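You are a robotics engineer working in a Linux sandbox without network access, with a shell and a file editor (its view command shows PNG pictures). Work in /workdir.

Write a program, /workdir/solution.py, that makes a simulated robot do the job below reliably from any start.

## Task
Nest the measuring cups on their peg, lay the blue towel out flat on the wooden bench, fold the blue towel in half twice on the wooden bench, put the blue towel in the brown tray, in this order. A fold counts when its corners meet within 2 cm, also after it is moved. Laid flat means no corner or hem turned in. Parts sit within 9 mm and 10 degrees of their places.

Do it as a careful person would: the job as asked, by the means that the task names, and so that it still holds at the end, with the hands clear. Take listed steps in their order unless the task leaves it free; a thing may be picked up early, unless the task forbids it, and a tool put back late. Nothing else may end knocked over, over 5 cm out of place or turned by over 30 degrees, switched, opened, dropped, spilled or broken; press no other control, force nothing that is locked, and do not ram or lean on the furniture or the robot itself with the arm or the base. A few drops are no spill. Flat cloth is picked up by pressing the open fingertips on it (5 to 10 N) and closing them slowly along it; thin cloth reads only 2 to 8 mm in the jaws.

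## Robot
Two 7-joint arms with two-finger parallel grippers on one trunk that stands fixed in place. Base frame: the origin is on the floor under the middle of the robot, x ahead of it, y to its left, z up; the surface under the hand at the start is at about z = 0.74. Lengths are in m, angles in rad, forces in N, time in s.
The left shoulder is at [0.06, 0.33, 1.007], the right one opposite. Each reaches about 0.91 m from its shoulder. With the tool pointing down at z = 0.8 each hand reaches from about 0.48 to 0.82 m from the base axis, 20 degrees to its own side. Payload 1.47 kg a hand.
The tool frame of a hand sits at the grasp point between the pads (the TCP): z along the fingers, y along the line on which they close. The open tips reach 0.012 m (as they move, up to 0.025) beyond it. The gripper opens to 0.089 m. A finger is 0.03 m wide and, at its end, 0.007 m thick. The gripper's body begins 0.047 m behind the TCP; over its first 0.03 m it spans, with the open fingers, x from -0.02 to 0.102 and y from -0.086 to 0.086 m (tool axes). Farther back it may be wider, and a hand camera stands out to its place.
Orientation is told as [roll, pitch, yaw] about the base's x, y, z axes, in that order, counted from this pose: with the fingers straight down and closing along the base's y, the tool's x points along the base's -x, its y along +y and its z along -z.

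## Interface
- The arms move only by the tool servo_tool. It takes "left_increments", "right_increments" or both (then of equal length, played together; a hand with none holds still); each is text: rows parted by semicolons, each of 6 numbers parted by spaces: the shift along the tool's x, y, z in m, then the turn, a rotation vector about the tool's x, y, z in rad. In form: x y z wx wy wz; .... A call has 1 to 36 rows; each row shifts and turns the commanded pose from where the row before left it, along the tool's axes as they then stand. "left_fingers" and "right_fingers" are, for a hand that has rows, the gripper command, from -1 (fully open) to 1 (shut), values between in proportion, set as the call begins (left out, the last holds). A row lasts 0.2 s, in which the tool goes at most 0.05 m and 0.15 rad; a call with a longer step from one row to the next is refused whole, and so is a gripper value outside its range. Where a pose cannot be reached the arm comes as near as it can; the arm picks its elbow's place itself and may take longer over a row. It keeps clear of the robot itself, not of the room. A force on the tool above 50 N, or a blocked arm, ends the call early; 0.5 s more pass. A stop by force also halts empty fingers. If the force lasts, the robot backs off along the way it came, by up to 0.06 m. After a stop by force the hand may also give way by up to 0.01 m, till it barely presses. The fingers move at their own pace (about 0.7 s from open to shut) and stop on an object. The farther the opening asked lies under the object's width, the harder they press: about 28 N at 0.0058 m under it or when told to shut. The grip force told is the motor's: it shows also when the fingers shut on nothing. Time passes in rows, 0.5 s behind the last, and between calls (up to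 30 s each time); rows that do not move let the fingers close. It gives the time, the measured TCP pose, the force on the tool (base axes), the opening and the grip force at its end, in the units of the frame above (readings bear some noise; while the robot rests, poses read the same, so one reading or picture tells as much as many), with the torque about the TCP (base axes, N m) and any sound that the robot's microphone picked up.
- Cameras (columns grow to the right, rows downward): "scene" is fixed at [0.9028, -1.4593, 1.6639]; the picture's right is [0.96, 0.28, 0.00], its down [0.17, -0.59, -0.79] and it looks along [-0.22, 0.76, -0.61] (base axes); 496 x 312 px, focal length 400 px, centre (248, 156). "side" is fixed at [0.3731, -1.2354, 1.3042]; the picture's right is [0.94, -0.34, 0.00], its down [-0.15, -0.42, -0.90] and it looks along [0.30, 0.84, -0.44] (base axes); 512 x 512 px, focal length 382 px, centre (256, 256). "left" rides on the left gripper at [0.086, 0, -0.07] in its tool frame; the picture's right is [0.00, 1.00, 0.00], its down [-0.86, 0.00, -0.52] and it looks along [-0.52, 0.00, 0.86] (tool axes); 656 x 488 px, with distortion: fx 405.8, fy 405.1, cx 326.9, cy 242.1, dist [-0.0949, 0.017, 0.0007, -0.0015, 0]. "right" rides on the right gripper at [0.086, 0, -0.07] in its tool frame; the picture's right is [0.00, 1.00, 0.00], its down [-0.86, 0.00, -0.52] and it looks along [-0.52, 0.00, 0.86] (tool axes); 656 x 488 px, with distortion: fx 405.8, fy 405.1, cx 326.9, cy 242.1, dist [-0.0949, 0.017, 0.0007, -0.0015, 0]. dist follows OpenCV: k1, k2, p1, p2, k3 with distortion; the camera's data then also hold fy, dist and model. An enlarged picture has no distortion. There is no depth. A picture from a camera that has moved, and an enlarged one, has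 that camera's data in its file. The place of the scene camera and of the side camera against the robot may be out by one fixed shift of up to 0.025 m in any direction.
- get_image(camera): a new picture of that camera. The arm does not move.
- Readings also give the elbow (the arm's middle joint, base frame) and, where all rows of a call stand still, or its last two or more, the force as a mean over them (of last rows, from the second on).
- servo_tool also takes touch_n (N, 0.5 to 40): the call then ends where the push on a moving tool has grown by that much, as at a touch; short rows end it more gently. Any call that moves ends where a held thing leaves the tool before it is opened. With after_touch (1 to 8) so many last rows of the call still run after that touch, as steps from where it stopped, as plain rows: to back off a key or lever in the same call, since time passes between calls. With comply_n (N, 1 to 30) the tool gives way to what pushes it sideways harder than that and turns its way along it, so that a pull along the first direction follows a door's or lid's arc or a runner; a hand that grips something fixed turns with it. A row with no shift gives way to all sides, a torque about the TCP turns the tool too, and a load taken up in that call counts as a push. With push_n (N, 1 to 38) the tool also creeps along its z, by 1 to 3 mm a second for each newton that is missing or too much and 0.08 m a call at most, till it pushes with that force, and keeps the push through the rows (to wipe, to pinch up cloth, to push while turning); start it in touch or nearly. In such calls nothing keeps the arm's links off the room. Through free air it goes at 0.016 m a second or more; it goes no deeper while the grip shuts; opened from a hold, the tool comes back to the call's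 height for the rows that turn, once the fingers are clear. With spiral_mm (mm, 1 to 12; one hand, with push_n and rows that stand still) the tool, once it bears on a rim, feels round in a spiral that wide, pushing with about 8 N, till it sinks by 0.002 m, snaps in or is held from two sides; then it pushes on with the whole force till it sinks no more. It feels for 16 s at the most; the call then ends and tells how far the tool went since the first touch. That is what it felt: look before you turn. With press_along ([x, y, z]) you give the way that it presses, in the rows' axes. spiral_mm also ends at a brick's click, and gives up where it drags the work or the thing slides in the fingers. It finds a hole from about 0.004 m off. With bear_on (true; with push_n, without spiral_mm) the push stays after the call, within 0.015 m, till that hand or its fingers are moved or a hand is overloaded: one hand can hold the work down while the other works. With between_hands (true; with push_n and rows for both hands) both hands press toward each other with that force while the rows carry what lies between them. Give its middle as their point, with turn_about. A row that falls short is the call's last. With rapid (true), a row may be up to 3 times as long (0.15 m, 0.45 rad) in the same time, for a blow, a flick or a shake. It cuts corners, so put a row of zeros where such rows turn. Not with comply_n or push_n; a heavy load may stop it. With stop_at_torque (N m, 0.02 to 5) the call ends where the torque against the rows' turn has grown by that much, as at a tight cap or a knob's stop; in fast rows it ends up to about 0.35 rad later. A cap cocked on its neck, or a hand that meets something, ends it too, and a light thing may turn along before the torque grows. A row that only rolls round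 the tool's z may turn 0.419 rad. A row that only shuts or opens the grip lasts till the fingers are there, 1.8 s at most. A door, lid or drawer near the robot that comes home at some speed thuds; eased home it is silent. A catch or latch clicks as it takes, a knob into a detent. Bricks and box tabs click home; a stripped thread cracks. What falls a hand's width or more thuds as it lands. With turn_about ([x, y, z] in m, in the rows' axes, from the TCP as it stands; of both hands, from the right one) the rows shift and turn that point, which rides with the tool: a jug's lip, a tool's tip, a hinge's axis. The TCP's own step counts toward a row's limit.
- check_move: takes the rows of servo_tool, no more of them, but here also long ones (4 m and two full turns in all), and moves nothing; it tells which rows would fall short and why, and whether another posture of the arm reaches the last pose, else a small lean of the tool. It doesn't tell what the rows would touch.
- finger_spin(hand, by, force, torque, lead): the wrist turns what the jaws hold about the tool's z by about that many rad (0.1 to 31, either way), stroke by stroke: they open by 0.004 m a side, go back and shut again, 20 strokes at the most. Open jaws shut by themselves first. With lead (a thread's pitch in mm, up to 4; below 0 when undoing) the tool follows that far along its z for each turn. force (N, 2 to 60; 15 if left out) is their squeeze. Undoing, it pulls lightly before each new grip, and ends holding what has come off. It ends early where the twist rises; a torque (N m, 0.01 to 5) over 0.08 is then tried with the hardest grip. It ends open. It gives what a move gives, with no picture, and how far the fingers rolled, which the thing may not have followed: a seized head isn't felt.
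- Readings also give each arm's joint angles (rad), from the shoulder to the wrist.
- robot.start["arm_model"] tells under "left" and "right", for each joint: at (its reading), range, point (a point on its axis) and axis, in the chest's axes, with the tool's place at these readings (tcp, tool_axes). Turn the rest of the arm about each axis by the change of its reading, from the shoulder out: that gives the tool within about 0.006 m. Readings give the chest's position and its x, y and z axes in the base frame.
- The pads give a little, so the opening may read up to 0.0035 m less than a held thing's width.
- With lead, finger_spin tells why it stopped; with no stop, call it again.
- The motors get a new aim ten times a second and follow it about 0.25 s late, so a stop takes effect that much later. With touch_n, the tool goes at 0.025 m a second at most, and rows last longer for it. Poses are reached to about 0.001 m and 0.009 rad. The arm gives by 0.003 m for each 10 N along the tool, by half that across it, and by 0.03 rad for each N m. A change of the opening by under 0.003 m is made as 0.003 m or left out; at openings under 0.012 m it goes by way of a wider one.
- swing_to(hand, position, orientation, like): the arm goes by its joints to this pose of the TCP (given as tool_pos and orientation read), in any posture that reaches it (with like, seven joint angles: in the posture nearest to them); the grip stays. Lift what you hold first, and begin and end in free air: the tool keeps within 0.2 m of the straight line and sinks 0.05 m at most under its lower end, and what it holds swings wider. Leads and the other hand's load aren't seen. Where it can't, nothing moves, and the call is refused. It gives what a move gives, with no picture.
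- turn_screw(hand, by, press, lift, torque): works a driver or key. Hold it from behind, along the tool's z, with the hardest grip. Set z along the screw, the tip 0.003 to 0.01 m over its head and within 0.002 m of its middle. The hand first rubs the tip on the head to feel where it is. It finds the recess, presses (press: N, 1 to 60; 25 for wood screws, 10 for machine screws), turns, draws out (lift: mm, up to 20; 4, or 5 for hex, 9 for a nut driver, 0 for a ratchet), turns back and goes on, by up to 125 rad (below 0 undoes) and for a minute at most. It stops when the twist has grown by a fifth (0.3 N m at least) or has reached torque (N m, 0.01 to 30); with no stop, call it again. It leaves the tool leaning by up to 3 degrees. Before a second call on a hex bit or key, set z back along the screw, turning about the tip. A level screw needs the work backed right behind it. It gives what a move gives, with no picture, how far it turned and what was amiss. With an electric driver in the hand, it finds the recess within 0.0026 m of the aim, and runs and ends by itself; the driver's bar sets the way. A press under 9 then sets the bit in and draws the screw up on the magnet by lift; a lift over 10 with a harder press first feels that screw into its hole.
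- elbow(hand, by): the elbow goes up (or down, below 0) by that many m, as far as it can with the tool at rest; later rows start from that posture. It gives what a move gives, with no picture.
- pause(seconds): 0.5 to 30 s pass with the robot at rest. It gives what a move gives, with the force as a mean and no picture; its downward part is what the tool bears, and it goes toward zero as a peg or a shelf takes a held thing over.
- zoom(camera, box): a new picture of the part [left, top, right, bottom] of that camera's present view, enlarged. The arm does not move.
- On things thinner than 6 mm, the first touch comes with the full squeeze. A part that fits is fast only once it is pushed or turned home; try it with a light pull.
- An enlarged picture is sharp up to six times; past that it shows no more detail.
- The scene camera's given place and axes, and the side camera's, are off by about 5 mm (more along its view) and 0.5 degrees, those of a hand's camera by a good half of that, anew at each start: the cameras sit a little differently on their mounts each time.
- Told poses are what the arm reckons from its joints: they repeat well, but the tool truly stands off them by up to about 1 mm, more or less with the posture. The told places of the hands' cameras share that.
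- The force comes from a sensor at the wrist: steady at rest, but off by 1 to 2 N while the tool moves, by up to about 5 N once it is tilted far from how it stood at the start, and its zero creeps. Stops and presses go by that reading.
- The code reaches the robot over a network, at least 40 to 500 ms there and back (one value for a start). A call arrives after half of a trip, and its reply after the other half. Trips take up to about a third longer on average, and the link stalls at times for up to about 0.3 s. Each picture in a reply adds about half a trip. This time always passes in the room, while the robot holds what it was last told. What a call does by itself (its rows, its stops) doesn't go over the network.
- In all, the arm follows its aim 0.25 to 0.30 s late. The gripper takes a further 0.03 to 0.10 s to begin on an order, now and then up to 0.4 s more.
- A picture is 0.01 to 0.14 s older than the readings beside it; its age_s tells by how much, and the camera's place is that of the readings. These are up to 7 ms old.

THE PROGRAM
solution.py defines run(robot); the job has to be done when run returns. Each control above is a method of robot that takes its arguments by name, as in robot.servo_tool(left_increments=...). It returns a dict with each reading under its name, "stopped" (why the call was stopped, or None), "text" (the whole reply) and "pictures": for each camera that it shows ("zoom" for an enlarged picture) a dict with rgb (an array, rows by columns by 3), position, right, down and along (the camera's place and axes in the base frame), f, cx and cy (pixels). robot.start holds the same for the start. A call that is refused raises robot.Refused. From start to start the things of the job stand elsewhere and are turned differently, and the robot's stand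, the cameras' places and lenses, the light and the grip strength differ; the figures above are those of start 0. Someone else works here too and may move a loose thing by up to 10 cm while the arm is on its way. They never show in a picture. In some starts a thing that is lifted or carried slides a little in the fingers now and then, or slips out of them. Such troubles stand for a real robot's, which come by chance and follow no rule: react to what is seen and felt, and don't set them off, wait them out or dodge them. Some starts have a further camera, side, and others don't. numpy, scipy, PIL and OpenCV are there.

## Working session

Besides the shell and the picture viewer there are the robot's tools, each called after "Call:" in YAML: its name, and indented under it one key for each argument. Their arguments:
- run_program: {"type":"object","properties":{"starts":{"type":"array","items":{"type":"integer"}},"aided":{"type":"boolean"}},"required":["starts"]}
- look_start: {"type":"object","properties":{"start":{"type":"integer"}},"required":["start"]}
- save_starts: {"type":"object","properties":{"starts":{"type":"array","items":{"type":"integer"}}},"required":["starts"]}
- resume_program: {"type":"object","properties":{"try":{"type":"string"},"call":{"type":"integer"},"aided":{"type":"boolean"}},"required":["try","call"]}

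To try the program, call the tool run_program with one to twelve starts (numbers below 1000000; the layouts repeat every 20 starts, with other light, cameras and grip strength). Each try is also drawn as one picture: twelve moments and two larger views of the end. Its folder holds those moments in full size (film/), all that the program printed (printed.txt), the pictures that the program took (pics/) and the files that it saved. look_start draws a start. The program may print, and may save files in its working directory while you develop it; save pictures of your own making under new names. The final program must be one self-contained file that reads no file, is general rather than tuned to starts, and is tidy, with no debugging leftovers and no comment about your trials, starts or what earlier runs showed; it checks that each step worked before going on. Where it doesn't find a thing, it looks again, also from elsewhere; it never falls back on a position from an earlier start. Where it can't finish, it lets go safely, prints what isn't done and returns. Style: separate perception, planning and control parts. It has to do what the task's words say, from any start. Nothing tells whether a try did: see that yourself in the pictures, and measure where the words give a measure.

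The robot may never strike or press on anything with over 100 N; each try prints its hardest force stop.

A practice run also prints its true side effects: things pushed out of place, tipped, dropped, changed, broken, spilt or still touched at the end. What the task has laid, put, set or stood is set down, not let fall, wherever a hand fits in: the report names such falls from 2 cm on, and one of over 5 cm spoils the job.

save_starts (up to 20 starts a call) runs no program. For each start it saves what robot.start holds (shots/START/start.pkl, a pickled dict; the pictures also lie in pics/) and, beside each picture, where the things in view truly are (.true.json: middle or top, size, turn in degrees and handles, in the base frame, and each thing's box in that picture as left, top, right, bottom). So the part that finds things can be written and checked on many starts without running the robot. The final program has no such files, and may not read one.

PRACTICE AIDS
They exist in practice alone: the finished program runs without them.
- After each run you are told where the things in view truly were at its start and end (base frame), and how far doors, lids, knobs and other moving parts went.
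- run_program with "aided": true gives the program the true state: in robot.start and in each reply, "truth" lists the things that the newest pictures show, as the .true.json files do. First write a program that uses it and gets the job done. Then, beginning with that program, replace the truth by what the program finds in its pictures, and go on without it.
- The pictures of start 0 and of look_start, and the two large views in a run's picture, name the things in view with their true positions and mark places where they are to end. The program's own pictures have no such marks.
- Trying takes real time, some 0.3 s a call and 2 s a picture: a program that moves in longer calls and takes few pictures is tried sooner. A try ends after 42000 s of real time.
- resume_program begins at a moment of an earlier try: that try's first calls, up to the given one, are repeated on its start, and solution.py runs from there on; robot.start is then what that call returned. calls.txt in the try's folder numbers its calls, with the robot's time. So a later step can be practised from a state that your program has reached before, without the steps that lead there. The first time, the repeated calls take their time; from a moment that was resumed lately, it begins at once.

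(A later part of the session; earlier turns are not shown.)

```bash
cd /workdir; cat dev/towel_dbg.py dev/dbg.py src/90_run.py; cat mkt.sh; cat src/00_head.py
```

```text
import glob, json
def truth_of(job, corner):
    t = job.arms.robot.thing('towel')
    if not t: return ''
    K = np.array(t['own_corners']); k = np.linalg.norm(K[:, :2] - corner.place, axis=1).argmin()
    return '%s gap%.0f true#%d err %s z%.3f' % (corner.hem, corner.gap * 1000, k, np.round((corner.place - K[k, :2]) * 1000), K[k, 2])
NLOOK = [0]
def record(job, towel):
    r = job.arms.robot; t = r.thing('towel'); NLOOK[0] += 1
    log('LOOK', NLOOK[0], 'call', r.n, 't=%.0f' % r.t, 'held', {h: p.corner and p.corner.hem for h, p in job.held.items()}, 'area %.3f' % (towel.area / .1512 if towel.found else 0), 'open', t and t.get('lies_open'),
        [('%.2f' % c.score, truth_of(job, c)) for c in towel.corners] if towel.found and not FOLDED[0] else '', t and t['own_corners'])
    if towel.found and (towel.area > 0.13 or FOLDED[0]):
        q = Quad(towel); log('  QUAD sides', q.sides, 'gaps', np.round(q.gaps * 1000), 'len', np.round(np.array(q.lengths) * 1000).astype(int), 'wid', np.round(np.array(q.widths) * 1000).astype(int))
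    y = job.scene.lane if not towel.found or abs(towel.middle[1] - job.scene.lane) < 0.15 else towel.middle[1]
    im = draw_map(towel, (0.2, y - 0.3), (0.84, y + 0.3), extra=t['own_corners'] if t else (), corners=not FOLDED[0])
    cv2.imwrite('map_%02d.png' % NLOOK[0], im)
FOLDED = [0]
def order_pairs(job, pairs): return pairs
def close_shots(hands, tag): pass
def setup(robot, cups=True):
    r = Spy(robot); arms = Arms(r); eyes = Eyes(arms)
    views = survey(arms, eyes)
    job = CupJob(arms, eyes, views['left'])
    tray = find_tray(views['right'])
    edge = find_bench_edge(views['left'] + views['right'])
    if cups:
        arms.travel({'right': rest_pose('right')}); log('CUPS', job.run())
    scene = Scene(edge, tray, job.board, [c for c in job.cups.values() if c and (cups or job.board.gap(c.pose.place) < 0)])
    log('SCENE edge %.3f lane %.3f' % (edge, scene.lane), scene.bed.middle, scene.bed.angle)
    return r, arms, eyes, ClothHands(arms, eyes, scene)

def fold_errors(r, tag):
    t = r.thing('towel'); K = np.array(t['own_corners']) if t else None
    if t: log('ERR', tag, 'pairs', np.round((K[0] - K[1]) * 1000), np.round((K[3] - K[2]) * 1000), 'max4 %.0f' % (1000 * max(np.linalg.norm(a - b) for a in K for b in K)), 'flat4 %.0f' % (1000 * max(np.linalg.norm((a - b)[:2]) for a in K for b in K)), 'top', t['top_z'], np.round((K - K.mean(0) * [1, 1, 0] - [0, 0, 0.741]) * 1000).astype(int).tolist())
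def load_pic(f):
    d = json.load(open(f[:-4] + '.json')); d['rgb'] = cv2.imread(f)[:, :, ::-1].copy(); return d
def resume_setup(robot, run):
    """Rebuilds what the survey of an earlier try found."""
    first = pickle.load(open('/workdir/shots/%d/start.pkl' % start_no(), 'rb'))
    r = Spy(robot); now = dict(robot.start); r.start = first
    arms = Arms(r); eyes = Eyes(arms); views = {}
    for hand in HANDS:
        pics = [load_pic(f) for f in sorted(glob.glob('/workdir/runs/%s_start%d/pics/*_%s.png' % (run, start_no(), hand)))[1:5]]
        tools = [told_pose(p) * eyes.tool_in_camera[hand] for p in pics]
        views[hand] = eyes.calibrate(hand, [(p, t, [t.apply(part) for part in finger_parts(FULL_OPENING)]) for p, t in zip(pics, tools)])[1:]
    job = CupJob(arms, eyes, views['left'])
    scene = Scene(find_bench_edge(views['left'] + views['right']), find_tray(views['right']), job.board, [job.cups['teal']])
    arms.state = now; arms.aim = {hand: arms.pose(hand) for hand in HANDS}
    return r, arms, eyes, ClothHands(arms, eyes, scene)
def run_no():
    import re
    m = re.search(r'(\d+)_', os.path.basename(os.getcwd())); return int(m.group(1)) if m else 0

# ---- development only ----
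import time, os, pickle, builtins
np.set_printoptions(precision=3, suppress=True, linewidth=250)
_log = open('log.txt', 'a')
def log(*a): builtins.print(*a, file=_log, flush=True)
def start_no():
    import re
    m = re.search(r'start(\d+)', os.getcwd()); return int(m.group(1)) if m else 0
class Spy:
    def __init__(s, robot):
        s._r = robot; s.start = robot.start; s.Refused = robot.Refused; s.n = 0; s.truth = robot.start.get('truth'); s.t = 0
    def __getattr__(s, name):
        f = getattr(s._r, name)
        def call(**kw):
            t = time.time(); s.n += 1
            try: r = f(**kw)
            except s.Refused as e:
                log('#%d %s REFUSED %s' % (s.n, name, str(e)[:200])); raise
            if r.get('truth'): s.truth = r['truth']
            if 'time' in r:
                s.t = r['time']
                hs = [h for h in HANDS if h + '_increments' in kw or kw.get('hand') == h] or HANDS
                opts = {k: v for k, v in kw.items() if 'incr' not in k and k not in ('position', 'orientation', 'like', 'hand')}
                rows = [kw[k].count(';') + 1 for k in kw if 'incr' in k]
                log('#%d t=%.1f w=%.0f %s%s %s' % (s.n, r['time'], time.time() - t, name[:5], rows[:1], ' '.join('%s=%s' % (k[:8], round(v, 2) if isinstance(v, float) else v) for k, v in opts.items())),
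                    ' | '.join('%s %s %s F%s op%.4f/%.0f q%s' % (h[0], np.array(r[h + '_tool_pos']), np.round(r[h + '_orientation'], 2), np.array(r[h + '_contact_force']), r[h + '_opening'], r[h + '_gripper_force'], np.round(r[h + '_joint angles'], 1)) for h in hs),
                    (r['stopped'] or '')[:110], r.get('sound', ''))
            else: log('#%d %s %s' % (s.n, name, kw.get('camera', '')))
            return r
        return call
    def thing(s, key):
        for t in s.truth or []:
            if key in t['name']: return t
    def towel(s, cam='scene'):
        s.get_image(camera=cam); t = s.thing('towel')
        if t: log('   TOWEL open', t.get('lies_open'), 'top', t.get('top_z'), t.get('own_corners'), {k: v for k, v in t.items() if k not in ('name', 'centre', 'corners', 'top_z', 'own_corners', 'lies_open', 'box')})
        return t
def report(r, cup):
    t = r.thing(cup.name + ' measuring') if r.truth else None
    out = 'share %.2f at %s tilt %.1f yaw %.1f' % (cup.share, cup.pose.place * 1000, np.degrees(cup.tilt), np.degrees(heading(cup.pose.axes[:, 0])))
    if t:
        mid = cup.pose.apply([(HANDLE_END - CUP_RADIUS[cup.name]) / 2, 0, (-CUP_HEIGHT + PEG_HEIGHT * (cup.name == 'teal')) / 2])
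        out += ' | err %s yaw %.1f truetilt %s' % (np.round((mid - t['centre']) * 1000, 1), np.degrees(wrap(heading(cup.pose.axes[:, 0]) - np.radians(t['yaw'] - 90))), t.get('tilt'))
    return out


# ----------------------------------------------------------------------------
# The job
# ----------------------------------------------------------------------------
def survey(arms, eyes):
    """Each hand looks over its half of the bench from three sides, which also calibrates its camera."""
    shots = {hand: [eyes.shoot(hand)] for hand in HANDS}
    for around, lean in ((-1.6, 0.0), (0.0, 0.37), (1.6, 0.0)):
        arms.travel({hand: plan_view(arms.model[hand], np.array([0.53, 0.32 * SIDE[hand], BENCH_Z + 0.03]), 0.5,
                                     around * SIDE[hand], lean) for hand in HANDS})
        for hand in HANDS:
            shots[hand].append(eyes.shoot(hand))
    return {hand: eyes.calibrate(hand, shots[hand])[1:] for hand in HANDS}
#!/bin/bash
cd /workdir; ./mk.sh src/00* src/20* src/3* src/4* src/50* src/60* src/7* src/90* dev/dbg.py dev/towelviz.py dev/towel_dbg.py "$@"
"""Nest the measuring cups, lay the towel flat, fold it twice and put it in the tray."""
from functools import cached_property, lru_cache
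from itertools import combinations, product

import cv2
import numpy as np
from scipy.spatial.transform import Rotation

HANDS = ("left", "right")
SIDE = {"left": 1.0, "right": -1.0}
OTHER = {"left": "right", "right": "left"}
UP = np.array([0.0, 0.0, 1.0])
BENCH_Z = 0.74

# ----------------------------------------------------------------------------
# Geometry
# ----------------------------------------------------------------------------
FINGERS_DOWN = np.diag([-1.0, 1.0, -1.0])


def unit(v):
    v = np.asarray(v, float)
    return v / max(np.linalg.norm(v), 1e-12)


def wrap(angle):
    return (angle + np.pi) % (2 * np.pi) - np.pi


def heading(v):
    return float(np.arctan2(v[1], v[0]))


def direction(angle):
    return np.array([np.cos(angle), np.sin(angle)])


def normal(v):
    """The plane vector turned a quarter turn counterclockwise."""
    return np.array([-v[1], v[0]])


def at_height(xy, z):
    return np.array([xy[0], xy[1], z])


def turn(vector):
    return cv2.Rodrigues(np.asarray(vector, float))[0]


def turn_vector(matrix):
    return Rotation.from_matrix(matrix).as_rotvec()


def tool_axes(yaw, lean=(0.0, 0.0)):
    """Fingers down at this yaw, then swung toward the plane vector lean by its length (rad)."""
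    return turn([lean[1], -lean[0], 0.0]) @ turn([0.0, 0.0, yaw]) @ FINGERS_DOWN


class Pose:
    """A place and axes (the columns of a rotation); a * b is b, given in the frame a."""

    def __init__(self, place=(0.0, 0.0, 0.0), axes=np.eye(3)):
        self.place, self.axes = np.array(place, float), np.array(axes, float)

    def __mul__(self, other):
        return Pose(self.apply(other.place), self.axes @ other.axes)

    def apply(self, points):
        return np.asarray(points) @ self.axes.T + self.place

    def inverse(self):
        return Pose(-self.place @ self.axes, self.axes.T)

    def moved(self, shift, twist=(0.0, 0.0, 0.0)):
        """Shifted and turned along the axes of the frame it is given in."""
        return Pose(self.place + shift, turn(twist) @ self.axes)

    def offset_from(self, other):
        """The shift and twist by which the other pose is moved onto this one."""
        return np.r_[self.place - other.place, turn_vector(self.axes @ other.axes.T)]

    def toward(self, other, share):
        return self.moved(*(share * other.offset_from(self)).reshape(2, 3))

    def angle_to(self, other):
        return float(np.linalg.norm(turn_vector(self.axes.T @ other.axes)))

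    def distance_to(self, other):
        return float(np.linalg.norm(self.place - other.place))


def circle(radius, z, x=0.0, count=64):
    angles = np.arange(count) * 2 * np.pi / count
    return np.c_[x + radius * np.cos(angles), radius * np.sin(angles), np.full(count, z)]


def box(xs, ys, zs):
    return np.array([[x, y, z] for x in xs for y in ys for z in zs], float)


# ----------------------------------------------------------------------------
# The hand, in its tool frame
# ----------------------------------------------------------------------------
FULL_OPENING = 0.0888
ARM_RADIUS = 0.06
BALL = np.r_[circle(1.08, 0.0, count=8), circle(0.76, 0.76, count=8), circle(0.76, -0.76, count=8), [UP, -UP]]
HAND_BALLS = np.array([[0.086, 0, -0.07, 0.032]] + [[0, side * 0.03, z, radius] for side in (1, -1) for z, radius in
                                                    ((-0.015, 0.03), (-0.075, 0.042), (-0.125, 0.042))])
CAMERA = Pose([0.0863, 0.0, -0.0704], turn([0, -0.5434, 0]) @ turn([0, 0, np.pi / 2]))


def tip_reach(opening):
    """How far the fingertips stand beyond the TCP; they swing on links as they close."""
    return float(np.interp(opening, [0.0, 0.02, 0.05, 0.07, FULL_OPENING], [0.0275, 0.027, 0.024, 0.0195, 0.0125]))


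def finger_parts(opening):
    """The two fingers with their links, each as the corner points of a convex body."""
    tip, pad = tip_reach(opening), opening / 2
    finger = np.r_[box((-0.016, 0.016), (pad, pad + 0.009), (tip + 0.001,)),
                   box((-0.017, 0.017), (pad, pad + 0.013), (tip - 0.04,))]
    link = box((-0.019, 0.019), (pad - 0.002, pad + 0.035), (tip - 0.038, tip - 0.075))
    return [part * [1, side, 1] for part in (finger, link) for side in (1, -1)]


def hand_parts(opening):
    """The fingers, the gripper's body and the camera with its stalk."""
    return finger_parts(opening) + [box((-0.04, 0.04), (-0.066, 0.066), (-0.06, -0.15)),
                                    np.r_[box((0.066, 0.106), (-0.022, 0.022), (-0.052, -0.088)),
                                          box((0.03,), (-0.01, 0.01), (-0.115, -0.13))]]
```

```bash
cd /workdir; cut -c1-220 runs/030_start6/log.txt | head -150
```

```text
#1 get_image left
#2 get_image right
#3 t=3.8 w=2 servo[12]  l [0.526 0.224 1.166] [-0.    0.    1.52] F[-0.2  0.1  0.5] op0.0887/0 q[ 1.1  0.1 -1.   1.4  0.1  1.7 -1.5] | r [ 0.525 -0.223  1.166] [-0.   -0.   -1.52] F[0.  0.1 0.2] op0.0887/0 q[ 0.4  0.1 -0
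#4 get_image left
#5 get_image right
#6 t=7.7 w=2 servo[12]  l [0.477 0.321 1.173] [0.   0.36 3.12] F[ 0.1 -0.3 -0.2] op0.0887/0 q[ 0.8 -0.6 -0.6  2.  -0.4  1.3  0.3] | r [ 0.477 -0.322  1.173] [-0.    0.37 -3.13] F[ 0.7 -0.1 -0.1] op0.0887/0 q[ 0.1 -0.5 -0
#7 get_image left
#8 get_image right
#9 t=11.5 w=2 servo[12]  l [0.529 0.417 1.165] [ 0.   -0.   -1.56] F[-0.1  0.3  0.1] op0.0887/0 q[ 0.6  0.1 -0.8  1.4  0.1  1.7  1.4] | r [ 0.53  -0.417  1.166] [0.   0.   1.56] F[-0.2  0.4  0.3] op0.0887/0 q[-0.1  0.1 -
#10 get_image left
#11 get_image right
SCENE edge 0.216 lane -0.080 [ 0.525 -0.08 ] 0.0
#12 t=21.0 w=6 servo[24] right_fi=-1.0 left_fin=-1.0 l [0.36  0.4   1.081] [-0.    0.    3.14] F[ 0.5 -0.3 -0.1] op0.0887/0 q[ 0.8 -0.8 -0.6  2.2 -0.4  1.6  0.3] | r [ 0.524 -0.132  1.223] [ 0.    0.37 -1.57] F[ 0.4 -0.6
#13 get_image right
LOOK 1 call 13 t=21 held {} area 0.262 open 0.26 [] [[0.552, -0.184, 0.741], [0.424, -0.073, 0.741], [0.46, -0.072, 0.774], [0.405, -0.251, 0.742]]
ACTION single (0.0, 'right', 1, 'None gap0 true#2 err [-10.  70.] z0.774')
#14 t=26.3 w=3 servo[18] right_fi=-0.13 l [0.36  0.4   1.081] [ 0.   -0.    3.14] F[-0.1 -0.2 -0.3] op0.0887/0 q[ 0.8 -0.8 -0.6  2.2 -0.4  1.6  0.3] | r [ 0.441 -0.013  0.874] [-0.   -0.    2.51] F[0.  0.1 0.4] op0.0500/
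#15 t=28.0 w=4 servo[5]  r [ 0.441 -0.014  0.772] [ 0.   -0.    2.52] F[ 0.2 -0.1  0.2] op0.0500/0 q[ 0.4  0.4  0.3  2.1 -0.2  0.6  1.5]  
#16 t=29.6 w=7 servo[4] push_n=7 right_fi=-0.13 r [ 0.441 -0.014  0.766] [0.01 0.   2.52] F[-0.8 -1.2  7.6] op0.0503/2 q[ 0.4  0.4  0.3  2.1 -0.2  0.6  1.5]  
#17 t=31.9 w=13 servo[4] push_n=7 right_fi=1.0 r [ 0.442 -0.014  0.768] [ 0.   -0.    2.51] F[-1.1 -1.5  7.4] op0.0024/28 q[ 0.4  0.4  0.3  2.1 -0.2  0.6  1.5]  
#18 t=33.0 w=7 servo[1]  r [ 0.441 -0.015  0.784] [ 0.   -0.    2.51] F[ 0.2 -0.2  0.1] op0.0024/28 q[ 0.4  0.4  0.3  2.1 -0.2  0.6  1.4]  
  PINCH {'right': 0.0024}
#19 t=34.9 w=9 servo[5]  r [ 0.407 -0.039  0.985] [0.   0.   2.51] F[ 0.2  0.  -0.1] op0.0024/28 q[ 0.3 -0.1  0.3  2.1  0.   1.1  1.3]  
#20 t=39.2 w=19 servo[18]  r [ 0.327 -0.052  1.347] [ 0.1   0.11 -1.57] F[ 0.4 -0.1 -0.7] op0.0024/28 q[ 0.6  0.   0.3  0.8 -0.   2.1 -0.8]  
#21 t=40.9 w=8 pause[] seconds=1.0 l [0.36  0.4   1.081] [ 0.   -0.    3.14] F[ 0.1 -0.2 -0.3] op0.0887/0 q[ 0.8 -0.8 -0.6  2.2 -0.4  1.6  0.3] | r [ 0.328 -0.052  1.347] [ 0.1   0.11 -1.56] F[ 0.4 -0.3 -0.5] op0.0024/28
#22 t=45.0 w=19 servo[16]  r [ 0.702 -0.279  0.987] [ 0.   -0.   -1.57] F[-0.2 -0.2 -0.4] op0.0024/28 q[ 0.1  0.6 -0.   1.1  0.   1.4 -1.5]  
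#23 t=48.2 w=14 servo[12] left_fin=-1.0 l [ 0.461 -0.058  1.123] [0.   0.36 1.57] F[0.6 0.  0.3] op0.0887/0 q[ 1.5  0.1 -0.9  1.6  0.4  1.3 -1.1]  
#24 get_image left
LOOK 2 call 24 t=48 held {'right': None} area 0.251 open 0.26 [('0.89', 'white gap16 true#3 err [-86. -21.] z0.741')] [[0.483, -0.117, 0.741], [0.612, -0.247, 0.753], [0.717, -0.226, 0.948], [0.545, -0.206, 0.741]]
ACTION tip (0.0, 'left', 1, 'None gap0 true#0 err [ 1. -3.] z0.741')
#25 t=54.6 w=27 servo[24] left_fin=-0.13 l [ 0.498 -0.126  0.874] [ 0.   -0.   -1.97] F[0.3 0.  0. ] op0.0500/0 q[ 1.5  1.  -1.1  1.4  0.9  1.3  1.5]  
#26 t=56.3 w=8 servo[5]  l [ 0.498 -0.126  0.772] [ 0.   -0.   -1.97] F[0.3 0.2 0. ] op0.0500/0 q[ 1.5  1.1 -1.   1.4  1.   1.2  1.5]  
#27 t=57.8 w=8 servo[4] push_n=7 left_fin=-0.13 l [ 0.5   -0.127  0.764] [ 0.01 -0.   -1.97] F[0.9 0.3 5.7] op0.0503/1 q[ 1.5  1.1 -1.   1.4  1.   1.1  1.5]  
#28 t=64.2 w=39 servo[4] push_n=7 left_fin=1.0 l [ 0.499 -0.127  0.767] [ 0.01 -0.   -1.97] F[ 0.  -0.3  7.1] op0.0044/10 q[ 1.5  1.1 -1.   1.4  1.   1.1  1.5]  
#29 t=65.1 w=5 servo[1]  l [ 0.498 -0.126  0.782] [ 0.    0.   -1.97] F[ 0.2  0.1 -0.3] op0.0024/4 q[ 1.5  1.1 -1.   1.4  0.9  1.2  1.5]  
  PINCH {'left': 0.0024}
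#30 t=70.7 w=29 servo[24]  l [0.393 0.038 1.12 ] [ 0.01 -0.    1.57] F[ 0.7 -0.4 -0.2] op0.0024/4 q[ 2.  -0.3 -1.1  1.7 -0.2  1.6 -0.7] | r [ 0.39  -0.257  1.12 ] [-0.    0.   -1.57] F[ 0.3  0.  -0.4] op0.0024/28 q[ 0.2 
#31 t=72.1 w=9 servo[3]  l [0.341 0.039 1.238] [0.   0.   1.57] F[ 0.6  0.1 -0.4] op0.0024/4 q[ 2.  -0.2 -1.   1.3 -0.2  1.9 -0.6] | r [ 0.339 -0.258  1.237] [ 0.    0.   -1.57] F[ 0.5  0.1 -0.4] op0.0024/28 q[ 0.2 -0.5 
#32 t=77.5 w=33 servo[24] touch_n=3 l [0.34  0.144 1.237] [0.   0.   1.57] F[-0.1 -2.6 -0.7] op0.0020/4 q[ 1.9 -0.6 -0.7  1.5 -0.4  2.  -0.5] | r [ 0.34  -0.364  1.237] [ 0.    0.   -1.57] F[ 0.1  2.2 -0.1] op0.0024/28 q
  SPAN 0.508 of 0.53 [-0.1 -2.6 -0.7] [ 0.1  2.2 -0.1]
#33 get_image scene
   TOWEL open 0.15 top 1.225 [[0.34, 0.144, 1.216], [0.302, -0.249, 1.012], [0.338, -0.317, 1.224], [0.362, -0.078, 0.977]] {}
#34 t=82.2 w=25 servo[18]  l [0.682 0.142 0.815] [ 0.   -0.    1.57] F[ 0.  -2.   0.3] op0.0020/4 q[ 2.8 -1.1 -2.1  1.3 -0.9  1.3 -0.8] | r [ 0.68  -0.36   0.814] [ 0.   -0.   -1.58] F[0.  1.7 0.3] op0.0024/28 q[ 0.1  0.
#35 t=83.5 w=8 servo[1] right_fi=-0.13 r [ 0.679 -0.361  0.813] [ 0.   -0.   -1.58] F[ 0.  -0.1  0.2] op0.0503/0 q[ 0.1  0.7 -0.2  1.5  0.1  0.9 -1.7]  
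#36 t=84.7 w=7 servo[2]  r [ 0.68  -0.362  0.9  ] [ 0.   -0.   -1.58] F[ 0.2 -0.1 -0.4] op0.0503/0 q[ 0.1  0.6 -0.2  1.5  0.1  1.1 -1.7]  
#37 t=87.8 w=17 servo[12] right_fi=-1.0 r [ 0.461 -0.162  1.124] [-0.    0.37 -1.57] F[ 0.5 -0.4 -0.2] op0.0884/0 q[ 0.2 -0.2 -0.   1.9  0.4  1.4 -1.4]  
#38 get_image right
LOOK 3 call 38 t=88 held {'left': None} area 0.485 open 0.53 [('0.99', 'blue gap3 true#1 err [-2.  3.] z0.742')] [[0.682, 0.142, 0.794], [0.491, -0.225, 0.742], [0.687, -0.29, 0.771], [0.516, -0.056, 0.741]]
ACTION neighbour None
#39 t=89.9 w=8 servo[1] left_fin=-0.13 l [0.682 0.143 0.814] [-0.   -0.    1.58] F[-0.3  0.  -0.4] op0.0500/0 q[ 2.8 -1.1 -2.1  1.3 -0.9  1.3 -0.8]  
#40 t=91.9 w=2 servo[2]  l [0.681 0.142 0.899] [-0.   -0.    1.58] F[-0.1 -0.2 -0.4] op0.0500/0 q[ 2.8 -1.  -2.   1.2 -0.9  1.4 -0.9]  
#41 t=93.2 w=1 servo[2]  l [0.682 0.142 0.969] [-0.   -0.    1.58] F[-0.1  0.1 -0.1] op0.0500/0 q[ 2.9 -0.9 -2.   1.  -0.8  1.6 -0.9]  
#42 t=98.1 w=3 swing[]  l [0.51  0.331 1.05 ] [-0.    0.   -3.14] F[ 0.1 -0.1 -0.1] op0.0500/0 q[ 0.  -0.1 -0.   1.9 -0.   1.3  0. ]  
#43 t=100.2 w=2 servo[6] right_fi=-1.0 left_fin=-1.0 l [0.36  0.4   1.079] [ 0.   -0.    3.14] F[ 0.4 -0.2 -0.3] op0.0887/0 q[-0.1 -0.6 -0.1  2.2 -0.1  1.5 -0.2] | r [ 0.526 -0.132  1.223] [-0.    0.37 -1.57] F[ 0.4 -0.2
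#44 get_image right
LOOK 4 call 44 t=100 held {} area 0.545 open 0.54 [('0.97', 'blue gap3 true#1 err [-2.  3.] z0.742')] [[0.7, 0.161, 0.747], [0.491, -0.225, 0.742], [0.687, -0.29, 0.771], [0.516, -0.056, 0.741]]
ACTION single (0.97, 'right', 1, 'blue gap3 true#1 err [-2.  3.] z0.742')
#45 t=106.5 w=4 servo[24] right_fi=-0.13 l [0.36  0.4   1.079] [ 0.   -0.    3.14] F[ 0.  -0.1 -0.2] op0.0887/0 q[-0.1 -0.6 -0.1  2.2 -0.1  1.5 -0.2] | r [ 0.504 -0.219  0.875] [-0.    0.    1.78] F[-0.2  0.   0.3] op0.0
#46 t=108.2 w=1 servo[5]  r [ 0.504 -0.218  0.772] [-0.    0.    1.78] F[0.  0.2 0.3] op0.0503/0 q[ 0.3  0.3 -0.   2.3  0.   0.5  1.6]  
#47 t=109.8 w=5 servo[4] push_n=7 right_fi=-0.13 r [ 0.505 -0.217  0.763] [-0.01  0.    1.78] F[ 0.2 -0.5  4.6] op0.0508/1 q[ 0.3  0.3 -0.   2.3  0.   0.5  1.6]  
#48 t=116.1 w=42 servo[4] push_n=7 right_fi=1.0 r [ 0.506 -0.217  0.766] [-0.01 -0.    1.78] F[ 0.  -0.5  8.2] op0.0027/9 q[ 0.3  0.3 -0.   2.3  0.   0.5  1.6]  
#49 t=117.0 w=6 servo[1]  r [ 0.504 -0.218  0.781] [-0.    0.    1.78] F[-0.3 -0.2 -0.4] op0.0027/9 q[ 0.3  0.3 -0.   2.3  0.   0.6  1.6]  
  PINCH {'right': 0.0027}
#50 t=118.8 w=13 servo[5]  r [ 0.452 -0.1    0.982] [-0.    0.    1.78] F[ 0.1 -0.4 -0.4] op0.0027/9 q[ 0.4 -0.1  0.1  2.1  0.   1.1  1.9]  
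#51 t=124.3 w=30 servo[24]  r [ 0.329 -0.053  1.348] [ 0.1   0.11 -1.56] F[ 0.2  0.  -0.9] op0.0027/9 q[ 0.7  0.   0.1  0.8  0.   2.1 -0.8]  
#52 t=126.1 w=8 pause[] seconds=1.0 l [0.36  0.4   1.079] [ 0.   -0.    3.14] F[ 0.3  0.  -0.2] op0.0887/0 q[-0.1 -0.6 -0.1  2.2 -0.1  1.5 -0.2] | r [ 0.329 -0.053  1.348] [ 0.1   0.11 -1.56] F[ 0.3 -0.1 -0.5] op0.0027/9
#53 t=130.8 w=26 servo[16]  r [ 0.7   -0.279  0.988] [ 0.   -0.   -1.57] F[ 0.1 -0.1 -0.2] op0.0027/9 q[ 0.2  0.6 -0.2  1.1  0.1  1.4 -1.6]  
#54 t=134.7 w=16 servo[12] left_fin=-1.0 l [ 0.46  -0.056  1.125] [0.   0.38 1.57] F[ 0.1 -0.2 -0.1] op0.0887/0 q[ 0.5  0.1  0.2  1.6  0.3  1.3 -1. ]  
#55 get_image left
LOOK 5 call 55 t=135 held {'right': 'blue'} area 0.384 open 0.36 [] [[0.562, -0.188, 0.741], [0.701, -0.273, 0.964], [0.655, -0.174, 0.75], [0.388, -0.105, 0.754]]
ACTION neighbour None
ACTION tip (0.0, 'left', 1, 'None gap0 true#3 err [ 0. -1.] z0.754')
#56 t=139.8 w=23 servo[18] left_fin=-0.13 l [ 0.396 -0.119  0.876] [ 0.    0.   -2.62] F[ 0.6 -0.2 -0.3] op0.0500/0 q[ 0.8  0.4  0.1  1.8 -0.   1.   1.5]  
#57 t=142.3 w=10 servo[5]  l [ 0.396 -0.12   0.772] [ 0.    0.   -2.62] F[ 0.4 -0.2 -0.3] op0.0500/0 q[ 0.9  0.6  0.1  1.9 -0.1  0.7  1.5]  
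#58 t=143.9 w=8 servo[4] push_n=7 left_fin=-0.13 l [ 0.396 -0.122  0.763] [ 0.01  0.   -2.62] F[ 0.4 -0.5  4.7] op0.0503/1 q[ 0.9  0.6  0.1  1.9 -0.1  0.7  1.5]  
#59 t=145.8 w=12 servo[4] push_n=7 left_fin=1.0 l [ 0.397 -0.123  0.766] [ 0.01  0.   -2.61] F[ 1.  -1.6  5.6] op0.0020/28 q[ 0.9  0.6  0.1  1.9 -0.1  0.7  1.5]  
#60 t=146.8 w=6 servo[1]  l [ 0.396 -0.12   0.78 ] [ 0.    0.   -2.61] F[ 0.3 -0.1 -0.4] op0.0020/28 q[ 0.9  0.6  0.1  1.9 -0.1  0.7  1.5]  
  PINCH {'left': 0.002}
#61 t=151.1 w=28 servo[18]  l [0.392 0.076 1.12 ] [ 0.01 -0.    1.57] F[ 0.4 -0.1 -0.8] op0.0020/28 q[ 0.5 -0.2  0.1  1.8  0.   1.5 -0.9] | r [ 0.391 -0.296  1.12 ] [ 0.   -0.   -1.57] F[ 0.3  0.2 -0.3] op0.0027/9 q[ 0.3
#62 t=152.5 w=11 servo[3]  l [0.341 0.076 1.237] [0.   0.   1.57] F[ 0.5 -0.7 -0.6] op0.0020/28 q[ 0.6 -0.2  0.1  1.4  0.   1.9 -0.9] | r [ 0.341 -0.296  1.237] [ 0.   -0.   -1.57] F[ 0.2  0.3 -0.9] op0.0027/9 q[ 0.3 -0.
#63 t=156.6 w=28 servo[16] touch_n=3 l [0.34  0.149 1.238] [0.   0.   1.57] F[ 0.2 -3.  -0.4] op0.0020/28 q[ 0.5 -0.3  0.   1.6  0.   1.9 -1. ] | r [ 0.341 -0.37   1.238] [-0.    0.   -1.57] F[ 0.1  2.9 -0.3] op0.0027/9 
  SPAN 0.518 of 0.53 [ 0.2 -3.  -0.4] [ 0.1  2.9 -0.3]
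#64 get_image scene
   TOWEL open 0.21 top 1.25 [[0.354, -0.036, 1.011], [0.342, -0.363, 1.214], [0.411, -0.186, 0.986], [0.34, 0.149, 1.25]] {}
#65 t=161.3 w=29 servo[18]  l [0.682 0.145 0.816] [-0.    0.    1.57] F[ 0.5 -2.2  0.5] op0.0020/28 q[ 0.3  0.8 -0.   1.4  0.   1.  -1.3] | r [ 0.679 -0.363  0.814] [-0.    0.   -1.57] F[0.  2.  0.8] op0.0027/9 q[ 0.2  0
#66 t=162.6 w=6 servo[1] left_fin=-0.13 l [0.681 0.146 0.813] [-0.   -0.    1.57] F[ 0.4 -0.2 -0.3] op0.0496/0 q[ 0.3  0.8 -0.   1.4  0.   1.  -1.3]  
#67 t=163.7 w=4 servo[2]  l [0.681 0.146 0.9  ] [-0.   -0.    1.57] F[ 0.   0.4 -0.8] op0.0496/0 q[ 0.3  0.7 -0.   1.3  0.   1.2 -1.3]  
#68 t=166.9 w=13 servo[12] left_fin=-1.0 l [ 0.46  -0.057  1.122] [0.   0.37 1.57] F[ 0.5  0.  -0.4] op0.0887/0 q[ 0.5  0.1  0.2  1.6  0.3  1.3 -1. ]  
#69 get_image left
LOOK 6 call 69 t=167 held {'right': 'blue'} area 0.379 open 0.39 [('0.99', 'white gap2 true#0 err [ 1. -3.] z0.741')] [[0.503, -0.058, 0.741], [0.68, -0.358, 0.789], [0.564, -0.177, 0.741], [0.678, 0.065, 0.779]]
ACTION neighbour None
#70 t=170.0 w=8 servo[1] right_fi=-0.13 r [ 0.68  -0.365  0.812] [-0.   -0.   -1.57] F[-0.2 -0.2  0.2] op0.0500/0 q[ 0.2  0.7 -0.3  1.5  0.2  0.9 -1.8]  
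#71 t=171.1 w=1 servo[2]  r [ 0.679 -0.365  0.899] [-0.   -0.   -1.57] F[-0.2 -0.2 -0.9] op0.0500/0 q[ 0.2  0.6 -0.4  1.4  0.2  1.1 -1.8]  
#72 t=174.3 w=2 servo[12] right_fi=-1.0 left_fin=-1.0 l [0.362 0.401 1.08 ] [ 0.    0.   -3.14] F[ 0.6  0.  -0.8] op0.0887/0 q[-0.  -0.6 -0.2  2.2 -0.1  1.5 -0.1] | r [ 0.526 -0.131  1.224] [ 0.    0.37 -1.58] F[ 0.5 -0.
#73 get_image right
LOOK 7 call 73 t=174 held {} area 0.410 open 0.4 [('0.98', 'white gap2 true#0 err [-1. -2.] z0.741')] [[0.503, -0.058, 0.741], [0.683, -0.38, 0.76], [0.564, -0.177, 0.741], [0.678, 0.065, 0.779]]
ACTION single (0.98, 'right', 1, 'white gap2 true#0 err [-1. -2.] z0.741')
#74 t=178.5 w=3 servo[12] right_fi=-0.13 l [0.361 0.399 1.08 ] [-0.    0.    3.14] F[ 0.2 -0.1 -0.4] op0.0887/0 q[-0.  -0.6 -0.2  2.2 -0.1  1.5 -0.1] | r [ 0.517 -0.063  0.875] [ 0.    0.   -1.81] F[-0.1 -0.1  0.2] op0.0
#75 t=180.2 w=2 servo[5]  r [ 0.517 -0.063  0.772] [ 0.    0.   -1.81] F[0.  0.  0.2] op0.0500/0 q[ 0.6  0.5 -0.1  2.   0.1  0.7 -0.8]  
#76 t=181.8 w=4 servo[4] push_n=7 right_fi=-0.13 r [ 0.518 -0.063  0.763] [ 0.01  0.   -1.82] F[-0.3 -1.   5.4] op0.0503/1 q[ 0.6  0.5 -0.1  2.   0.1  0.6 -0.8]  
#77 t=184.1 w=12 servo[4] push_n=7 right_fi=1.0 r [ 0.519 -0.062  0.766] [ 0.01  0.   -1.82] F[ 1.5 -0.2  6.9] op0.0020/28 q[ 0.6  0.5 -0.1  2.   0.1  0.6 -0.8]  
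#78 t=185.0 w=5 servo[1]  r [ 0.516 -0.063  0.78 ] [-0.    0.   -1.82] F[-0.1 -0.2 -0.1] op0.0020/28 q[ 0.6  0.5 -0.1  2.   0.1  0.7 -0.8]  
  PINCH {'right': 0.002}
#79 t=187.5 w=12 servo[5]  r [ 0.46  -0.054  0.981] [-0.    0.   -1.82] F[ 0.  -0.3 -0.3] op0.0020/28 q[ 0.7  0.  -0.1  1.9  0.   1.2 -0.7]  
#80 t=190.8 w=14 servo[12]  r [ 0.327 -0.053  1.347] [ 0.1   0.11 -1.56] F[ 0.1 -0.2 -0.4] op0.0020/28 q[ 0.7  0.   0.1  0.8 -0.   2.1 -0.8]  
#81 t=192.6 w=7 pause[] seconds=1.0 l [0.361 0.399 1.08 ] [-0.    0.    3.14] F[ 0.3 -0.1 -0.7] op0.0887/0 q[-0.  -0.6 -0.2  2.2 -0.1  1.5 -0.1] | r [ 0.328 -0.053  1.347] [ 0.1   0.11 -1.56] F[ 0.3 -0.4 -0.5] op0.0020/2
#82 t=196.7 w=18 servo[16]  r [ 0.701 -0.279  0.987] [-0.    0.   -1.57] F[ 0.  -0.1 -0.3] op0.0020/28 q[ 0.2  0.7 -0.2  1.1  0.2  1.4 -1.6]  
#83 t=200.7 w=18 servo[12] left_fin=-1.0 l [ 0.46  -0.056  1.123] [0.01 0.37 1.57] F[ 0.4 -0.1 -0.5] op0.0887/0 q[ 0.5  0.1  0.1  1.6  0.3  1.3 -1. ]  
#84 get_image left
LOOK 8 call 84 t=201 held {'right': 'white'} area 0.273 open 0.29 [] [[0.701, -0.276, 0.963], [0.482, -0.288, 0.744], [0.447, -0.097, 0.78], [0.564, -0.194, 0.779]]
ACTION neighbour None
ACTION tip (0.0, 'left', 1, 'None gap0 true#2 err [7. 3.] z0.780')
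#85 t=206.0 w=21 servo[18] left_fin=-0.13 l [ 0.458 -0.108  0.874] [-0.    0.   -2.87] F[ 0.3  0.  -0.1] op0.0496/0 q[ 0.8  0.5 -0.   1.6  0.   1.   1.1]  
#86 t=207.8 w=9 servo[5]  l [ 0.458 -0.109  0.772] [ 0.   -0.   -2.87] F[0.2 0.2 0. ] op0.0496/0 q[ 0.8  0.7 -0.   1.7  0.   0.8  1.1]  
#87 t=209.3 w=7 servo[4] push_n=7 left_fin=-0.13 l [ 0.459 -0.11   0.763] [ 0.01 -0.   -2.88] F[-0.4 -0.5  5.3] op0.0503/2 q[ 0.8  0.7 -0.   1.7  0.   0.8  1.1]  
#88 t=211.3 w=10 servo[4] push_n=7 left_fin=1.0 l [ 0.459 -0.111  0.766] [ 0.01  0.   -2.88] F[ 0.5 -0.4  7.5] op0.0020/28 q[ 0.8  0.7 -0.   1.7  0.   0.8  1.1]  
#89 t=213.0 w=10 servo[1]  l [ 0.458 -0.109  0.78 ] [ 0.   -0.   -2.88] F[ 0.3 -0.2 -0.3] op0.0020/28 q[ 0.8  0.6 -0.   1.7  0.   0.8  1.1]  
  PINCH {'left': 0.002}
#90 t=217.5 w=31 servo[18]  l [0.39  0.055 1.121] [ 0.   -0.01  1.57] F[ 0.3 -0.5 -0.6] op0.0020/28 q[ 0.6 -0.1  0.1  1.8  0.   1.5 -0.9] | r [ 0.389 -0.275  1.121] [ 0.    0.   -1.57] F[-0.1  0.  -0.3] op0.0020/28 q[ 0.
#91 t=219.0 w=9 servo[3]  l [0.34  0.056 1.238] [ 0.   -0.    1.57] F[ 0.  -0.2  0.1] op0.0020/28 q[ 0.6 -0.1  0.1  1.4  0.   1.9 -0.8] | r [ 0.34  -0.276  1.238] [-0.    0.   -1.57] F[-0.4 -0.1 -0.1] op0.0020/28 q[ 0.4 
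#92 t=223.4 w=27 servo[20] touch_n=3 l [0.34  0.139 1.238] [ 0.   -0.    1.57] F[ 0.2 -0.9 -0.4] op0.0020/28 q[ 0.6 -0.3  0.   1.5  0.   1.9 -1. ] | r [ 0.34  -0.358  1.238] [-0.    0.   -1.57] F[-0.2  0.9  0. ] op0.0020
  SPAN 0.497 of 0.53 [ 0.2 -0.9 -0.4] [-0.2  0.9  0. ]
#93 get_image scene
   TOWEL open 0.17 top 1.263 [[0.34, -0.356, 1.213], [0.351, -0.03, 1.025], [0.34, 0.144, 1.263], [0.366, -0.148, 0.997]] {}
#94 t=228.9 w=27 servo[18]  l [0.681 0.133 0.815] [-0.    0.    1.57] F[ 0.  -0.5 -0.5] op0.0020/27 q[ 0.3  0.8 -0.1  1.4  0.   1.  -1.3] | r [ 0.68  -0.353  0.814] [ 0.   -0.   -1.57] F[-0.3  0.   0. ] op0.0020/28 q[ 0.
#95 t=231.0 w=10 servo[1] left_fin=-0.13 l [0.681 0.134 0.813] [-0.    0.    1.57] F[0.6 0.  0. ] op0.0503/0 q[ 0.3  0.8 -0.1  1.4  0.   1.  -1.3]  
#96 t=232.1 w=4 servo[2]  l [0.681 0.134 0.899] [-0.    0.    1.57] F[ 0.   0.  -0.6] op0.0503/0 q[ 0.3  0.7 -0.   1.3  0.   1.2 -1.3]  
#97 t=235.3 w=14 servo[12] left_fin=-1.0 l [ 0.46  -0.058  1.124] [-0.    0.37  1.57] F[ 0.7 -0.1 -0.3] op0.0884/0 q[ 0.5  0.1  0.1  1.6  0.3  1.3 -1. ]  
#98 get_image left
LOOK 9 call 98 t=235 held {'right': 'white'} area 0.348 open 0.39 [('0.74', 'white gap16 true#3 err [-12.   5.] z0.762')] [[0.68, -0.351, 0.79], [0.54, -0.027, 0.755], [0.742, 0.147, 0.77], [0.507, -0.153, 0.762]]
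ACTION neighbour (0.74, 'left', 1, 'white gap16 true#3 err [-12.   5.] z0.762')
#99 t=238.9 w=14 servo[6] left_fin=-0.13 l [ 0.523 -0.147  0.875] [-0.   0.   1.6] F[ 0.1  0.  -0.4] op0.0496/0 q[ 0.8  0.8  0.1  1.2 -0.   1.2 -0.7]  
#100 t=241.4 w=12 servo[5]  l [ 0.522 -0.148  0.772] [0.  0.  1.6] F[ 0.  -0.3 -0.3] op0.0496/0 q[ 0.8  0.9  0.1  1.3 -0.1  1.  -0.7]  
#101 t=242.9 w=5 servo[4] push_n=7 left_fin=-0.13 l [ 0.524 -0.148  0.764] [-0.   0.   1.6] F[0.6 0.4 4.2] op0.0500/1 q[ 0.8  0.9  0.1  1.3 -0.1  1.  -0.7]  
#102 t=244.9 w=11 servo[4] push_n=7 left_fin=1.0 l [ 0.524 -0.149  0.766] [-0.01  0.    1.6 ] F[ 1.1 -0.5  7.7] op0.0020/28 q[ 0.8  0.9  0.1  1.3 -0.1  1.  -0.7]  
#103 t=246.0 w=7 servo[1]  l [ 0.523 -0.147  0.779] [0.  0.  1.6] F[ 0.3 -0.1 -0.3] op0.0020/28 q[ 0.8  0.9  0.1  1.3 -0.1  1.  -0.7]  
  PINCH {'left': 0.002}
  SPREAD faces [np.float64(1.0), np.float64(1.0)] {'slant': 0.7853981633974483, 'depth': 0.04, 'inset': 0.018, 'height': 0.03, 'lead': 0.0, 'slack': 0.002}
#104 get_image left
#105 get_image right
#106 t=250.6 w=32 servo[12]  l [0.6   0.046 1.136] [-0.04 -0.01  0.78] F[ 0.  -0.1 -0.5] op0.0020/28 q[ 0.4  0.6  0.2  0.7 -0.1  1.8 -1.8] | r [ 0.6   -0.205  1.136] [-0.   -0.   -0.79] F[-0.5  0.1 -0.1] op0.0020/28 q[ 0
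#107 t=252.8 w=13 servo[3]  l [0.544 0.048 1.258] [-0.24 -0.06  0.79] F[ 0.5 -0.3 -0.8] op0.0020/28 q[ 0.4  0.3  0.2  0.8 -0.1  1.8 -1.8] | r [ 0.548 -0.205  1.259] [ 0.09 -0.04 -0.79] F[-0.1 -0.2 -0.1] op0.0020/28 q[ 0.
#108 t=254.8 w=10 servo[9] touch_n=3 l [0.544 0.069 1.258] [-0.24 -0.06  0.79] F[ 0.4 -2.2 -0.6] op0.0020/28 q[ 0.3  0.3  0.2  0.9 -0.1  1.7 -1.8] | r [ 0.547 -0.226  1.258] [ 0.09 -0.04 -0.79] F[-0.2  1.8 -0.3] op0.0020
  SPAN 0.291 of 0.331 [ 0.4 -2.2 -0.6] [-0.2  1.8 -0.3]
#109 get_image scene
   TOWEL open 0.12 top 1.27 [[0.548, -0.224, 1.235], [0.59, -0.194, 0.961], [0.621, 0.031, 0.843], [0.539, 0.067, 1.27]] {}
#110 t=261.1 w=32 servo[24]  l [0.329 0.067 0.796] [-0.01 -0.    0.79] F[ 0.3 -3.4 -0.2] op0.0020/28 q[ 0.4  0.   0.4  2.6 -0.   0.5 -1.6] | r [ 0.329 -0.227  0.798] [ 0.   -0.01 -0.79] F[0.1 3.5 0. ] op0.0020/28 q[ 0.4 
#111 get_image left
#112 get_image right
#113 t=263.1 w=5 servo[1] right_fi=-0.13 left_fin=-0.13 l [0.329 0.066 0.796] [ 0.   -0.    0.79] F[ 0.  -0.3 -0.4] op0.0496/0 q[ 0.4  0.   0.4  2.6 -0.   0.5 -1.6] | r [ 0.33  -0.228  0.798] [ 0.   -0.   -0.79] F[-0.3  
```

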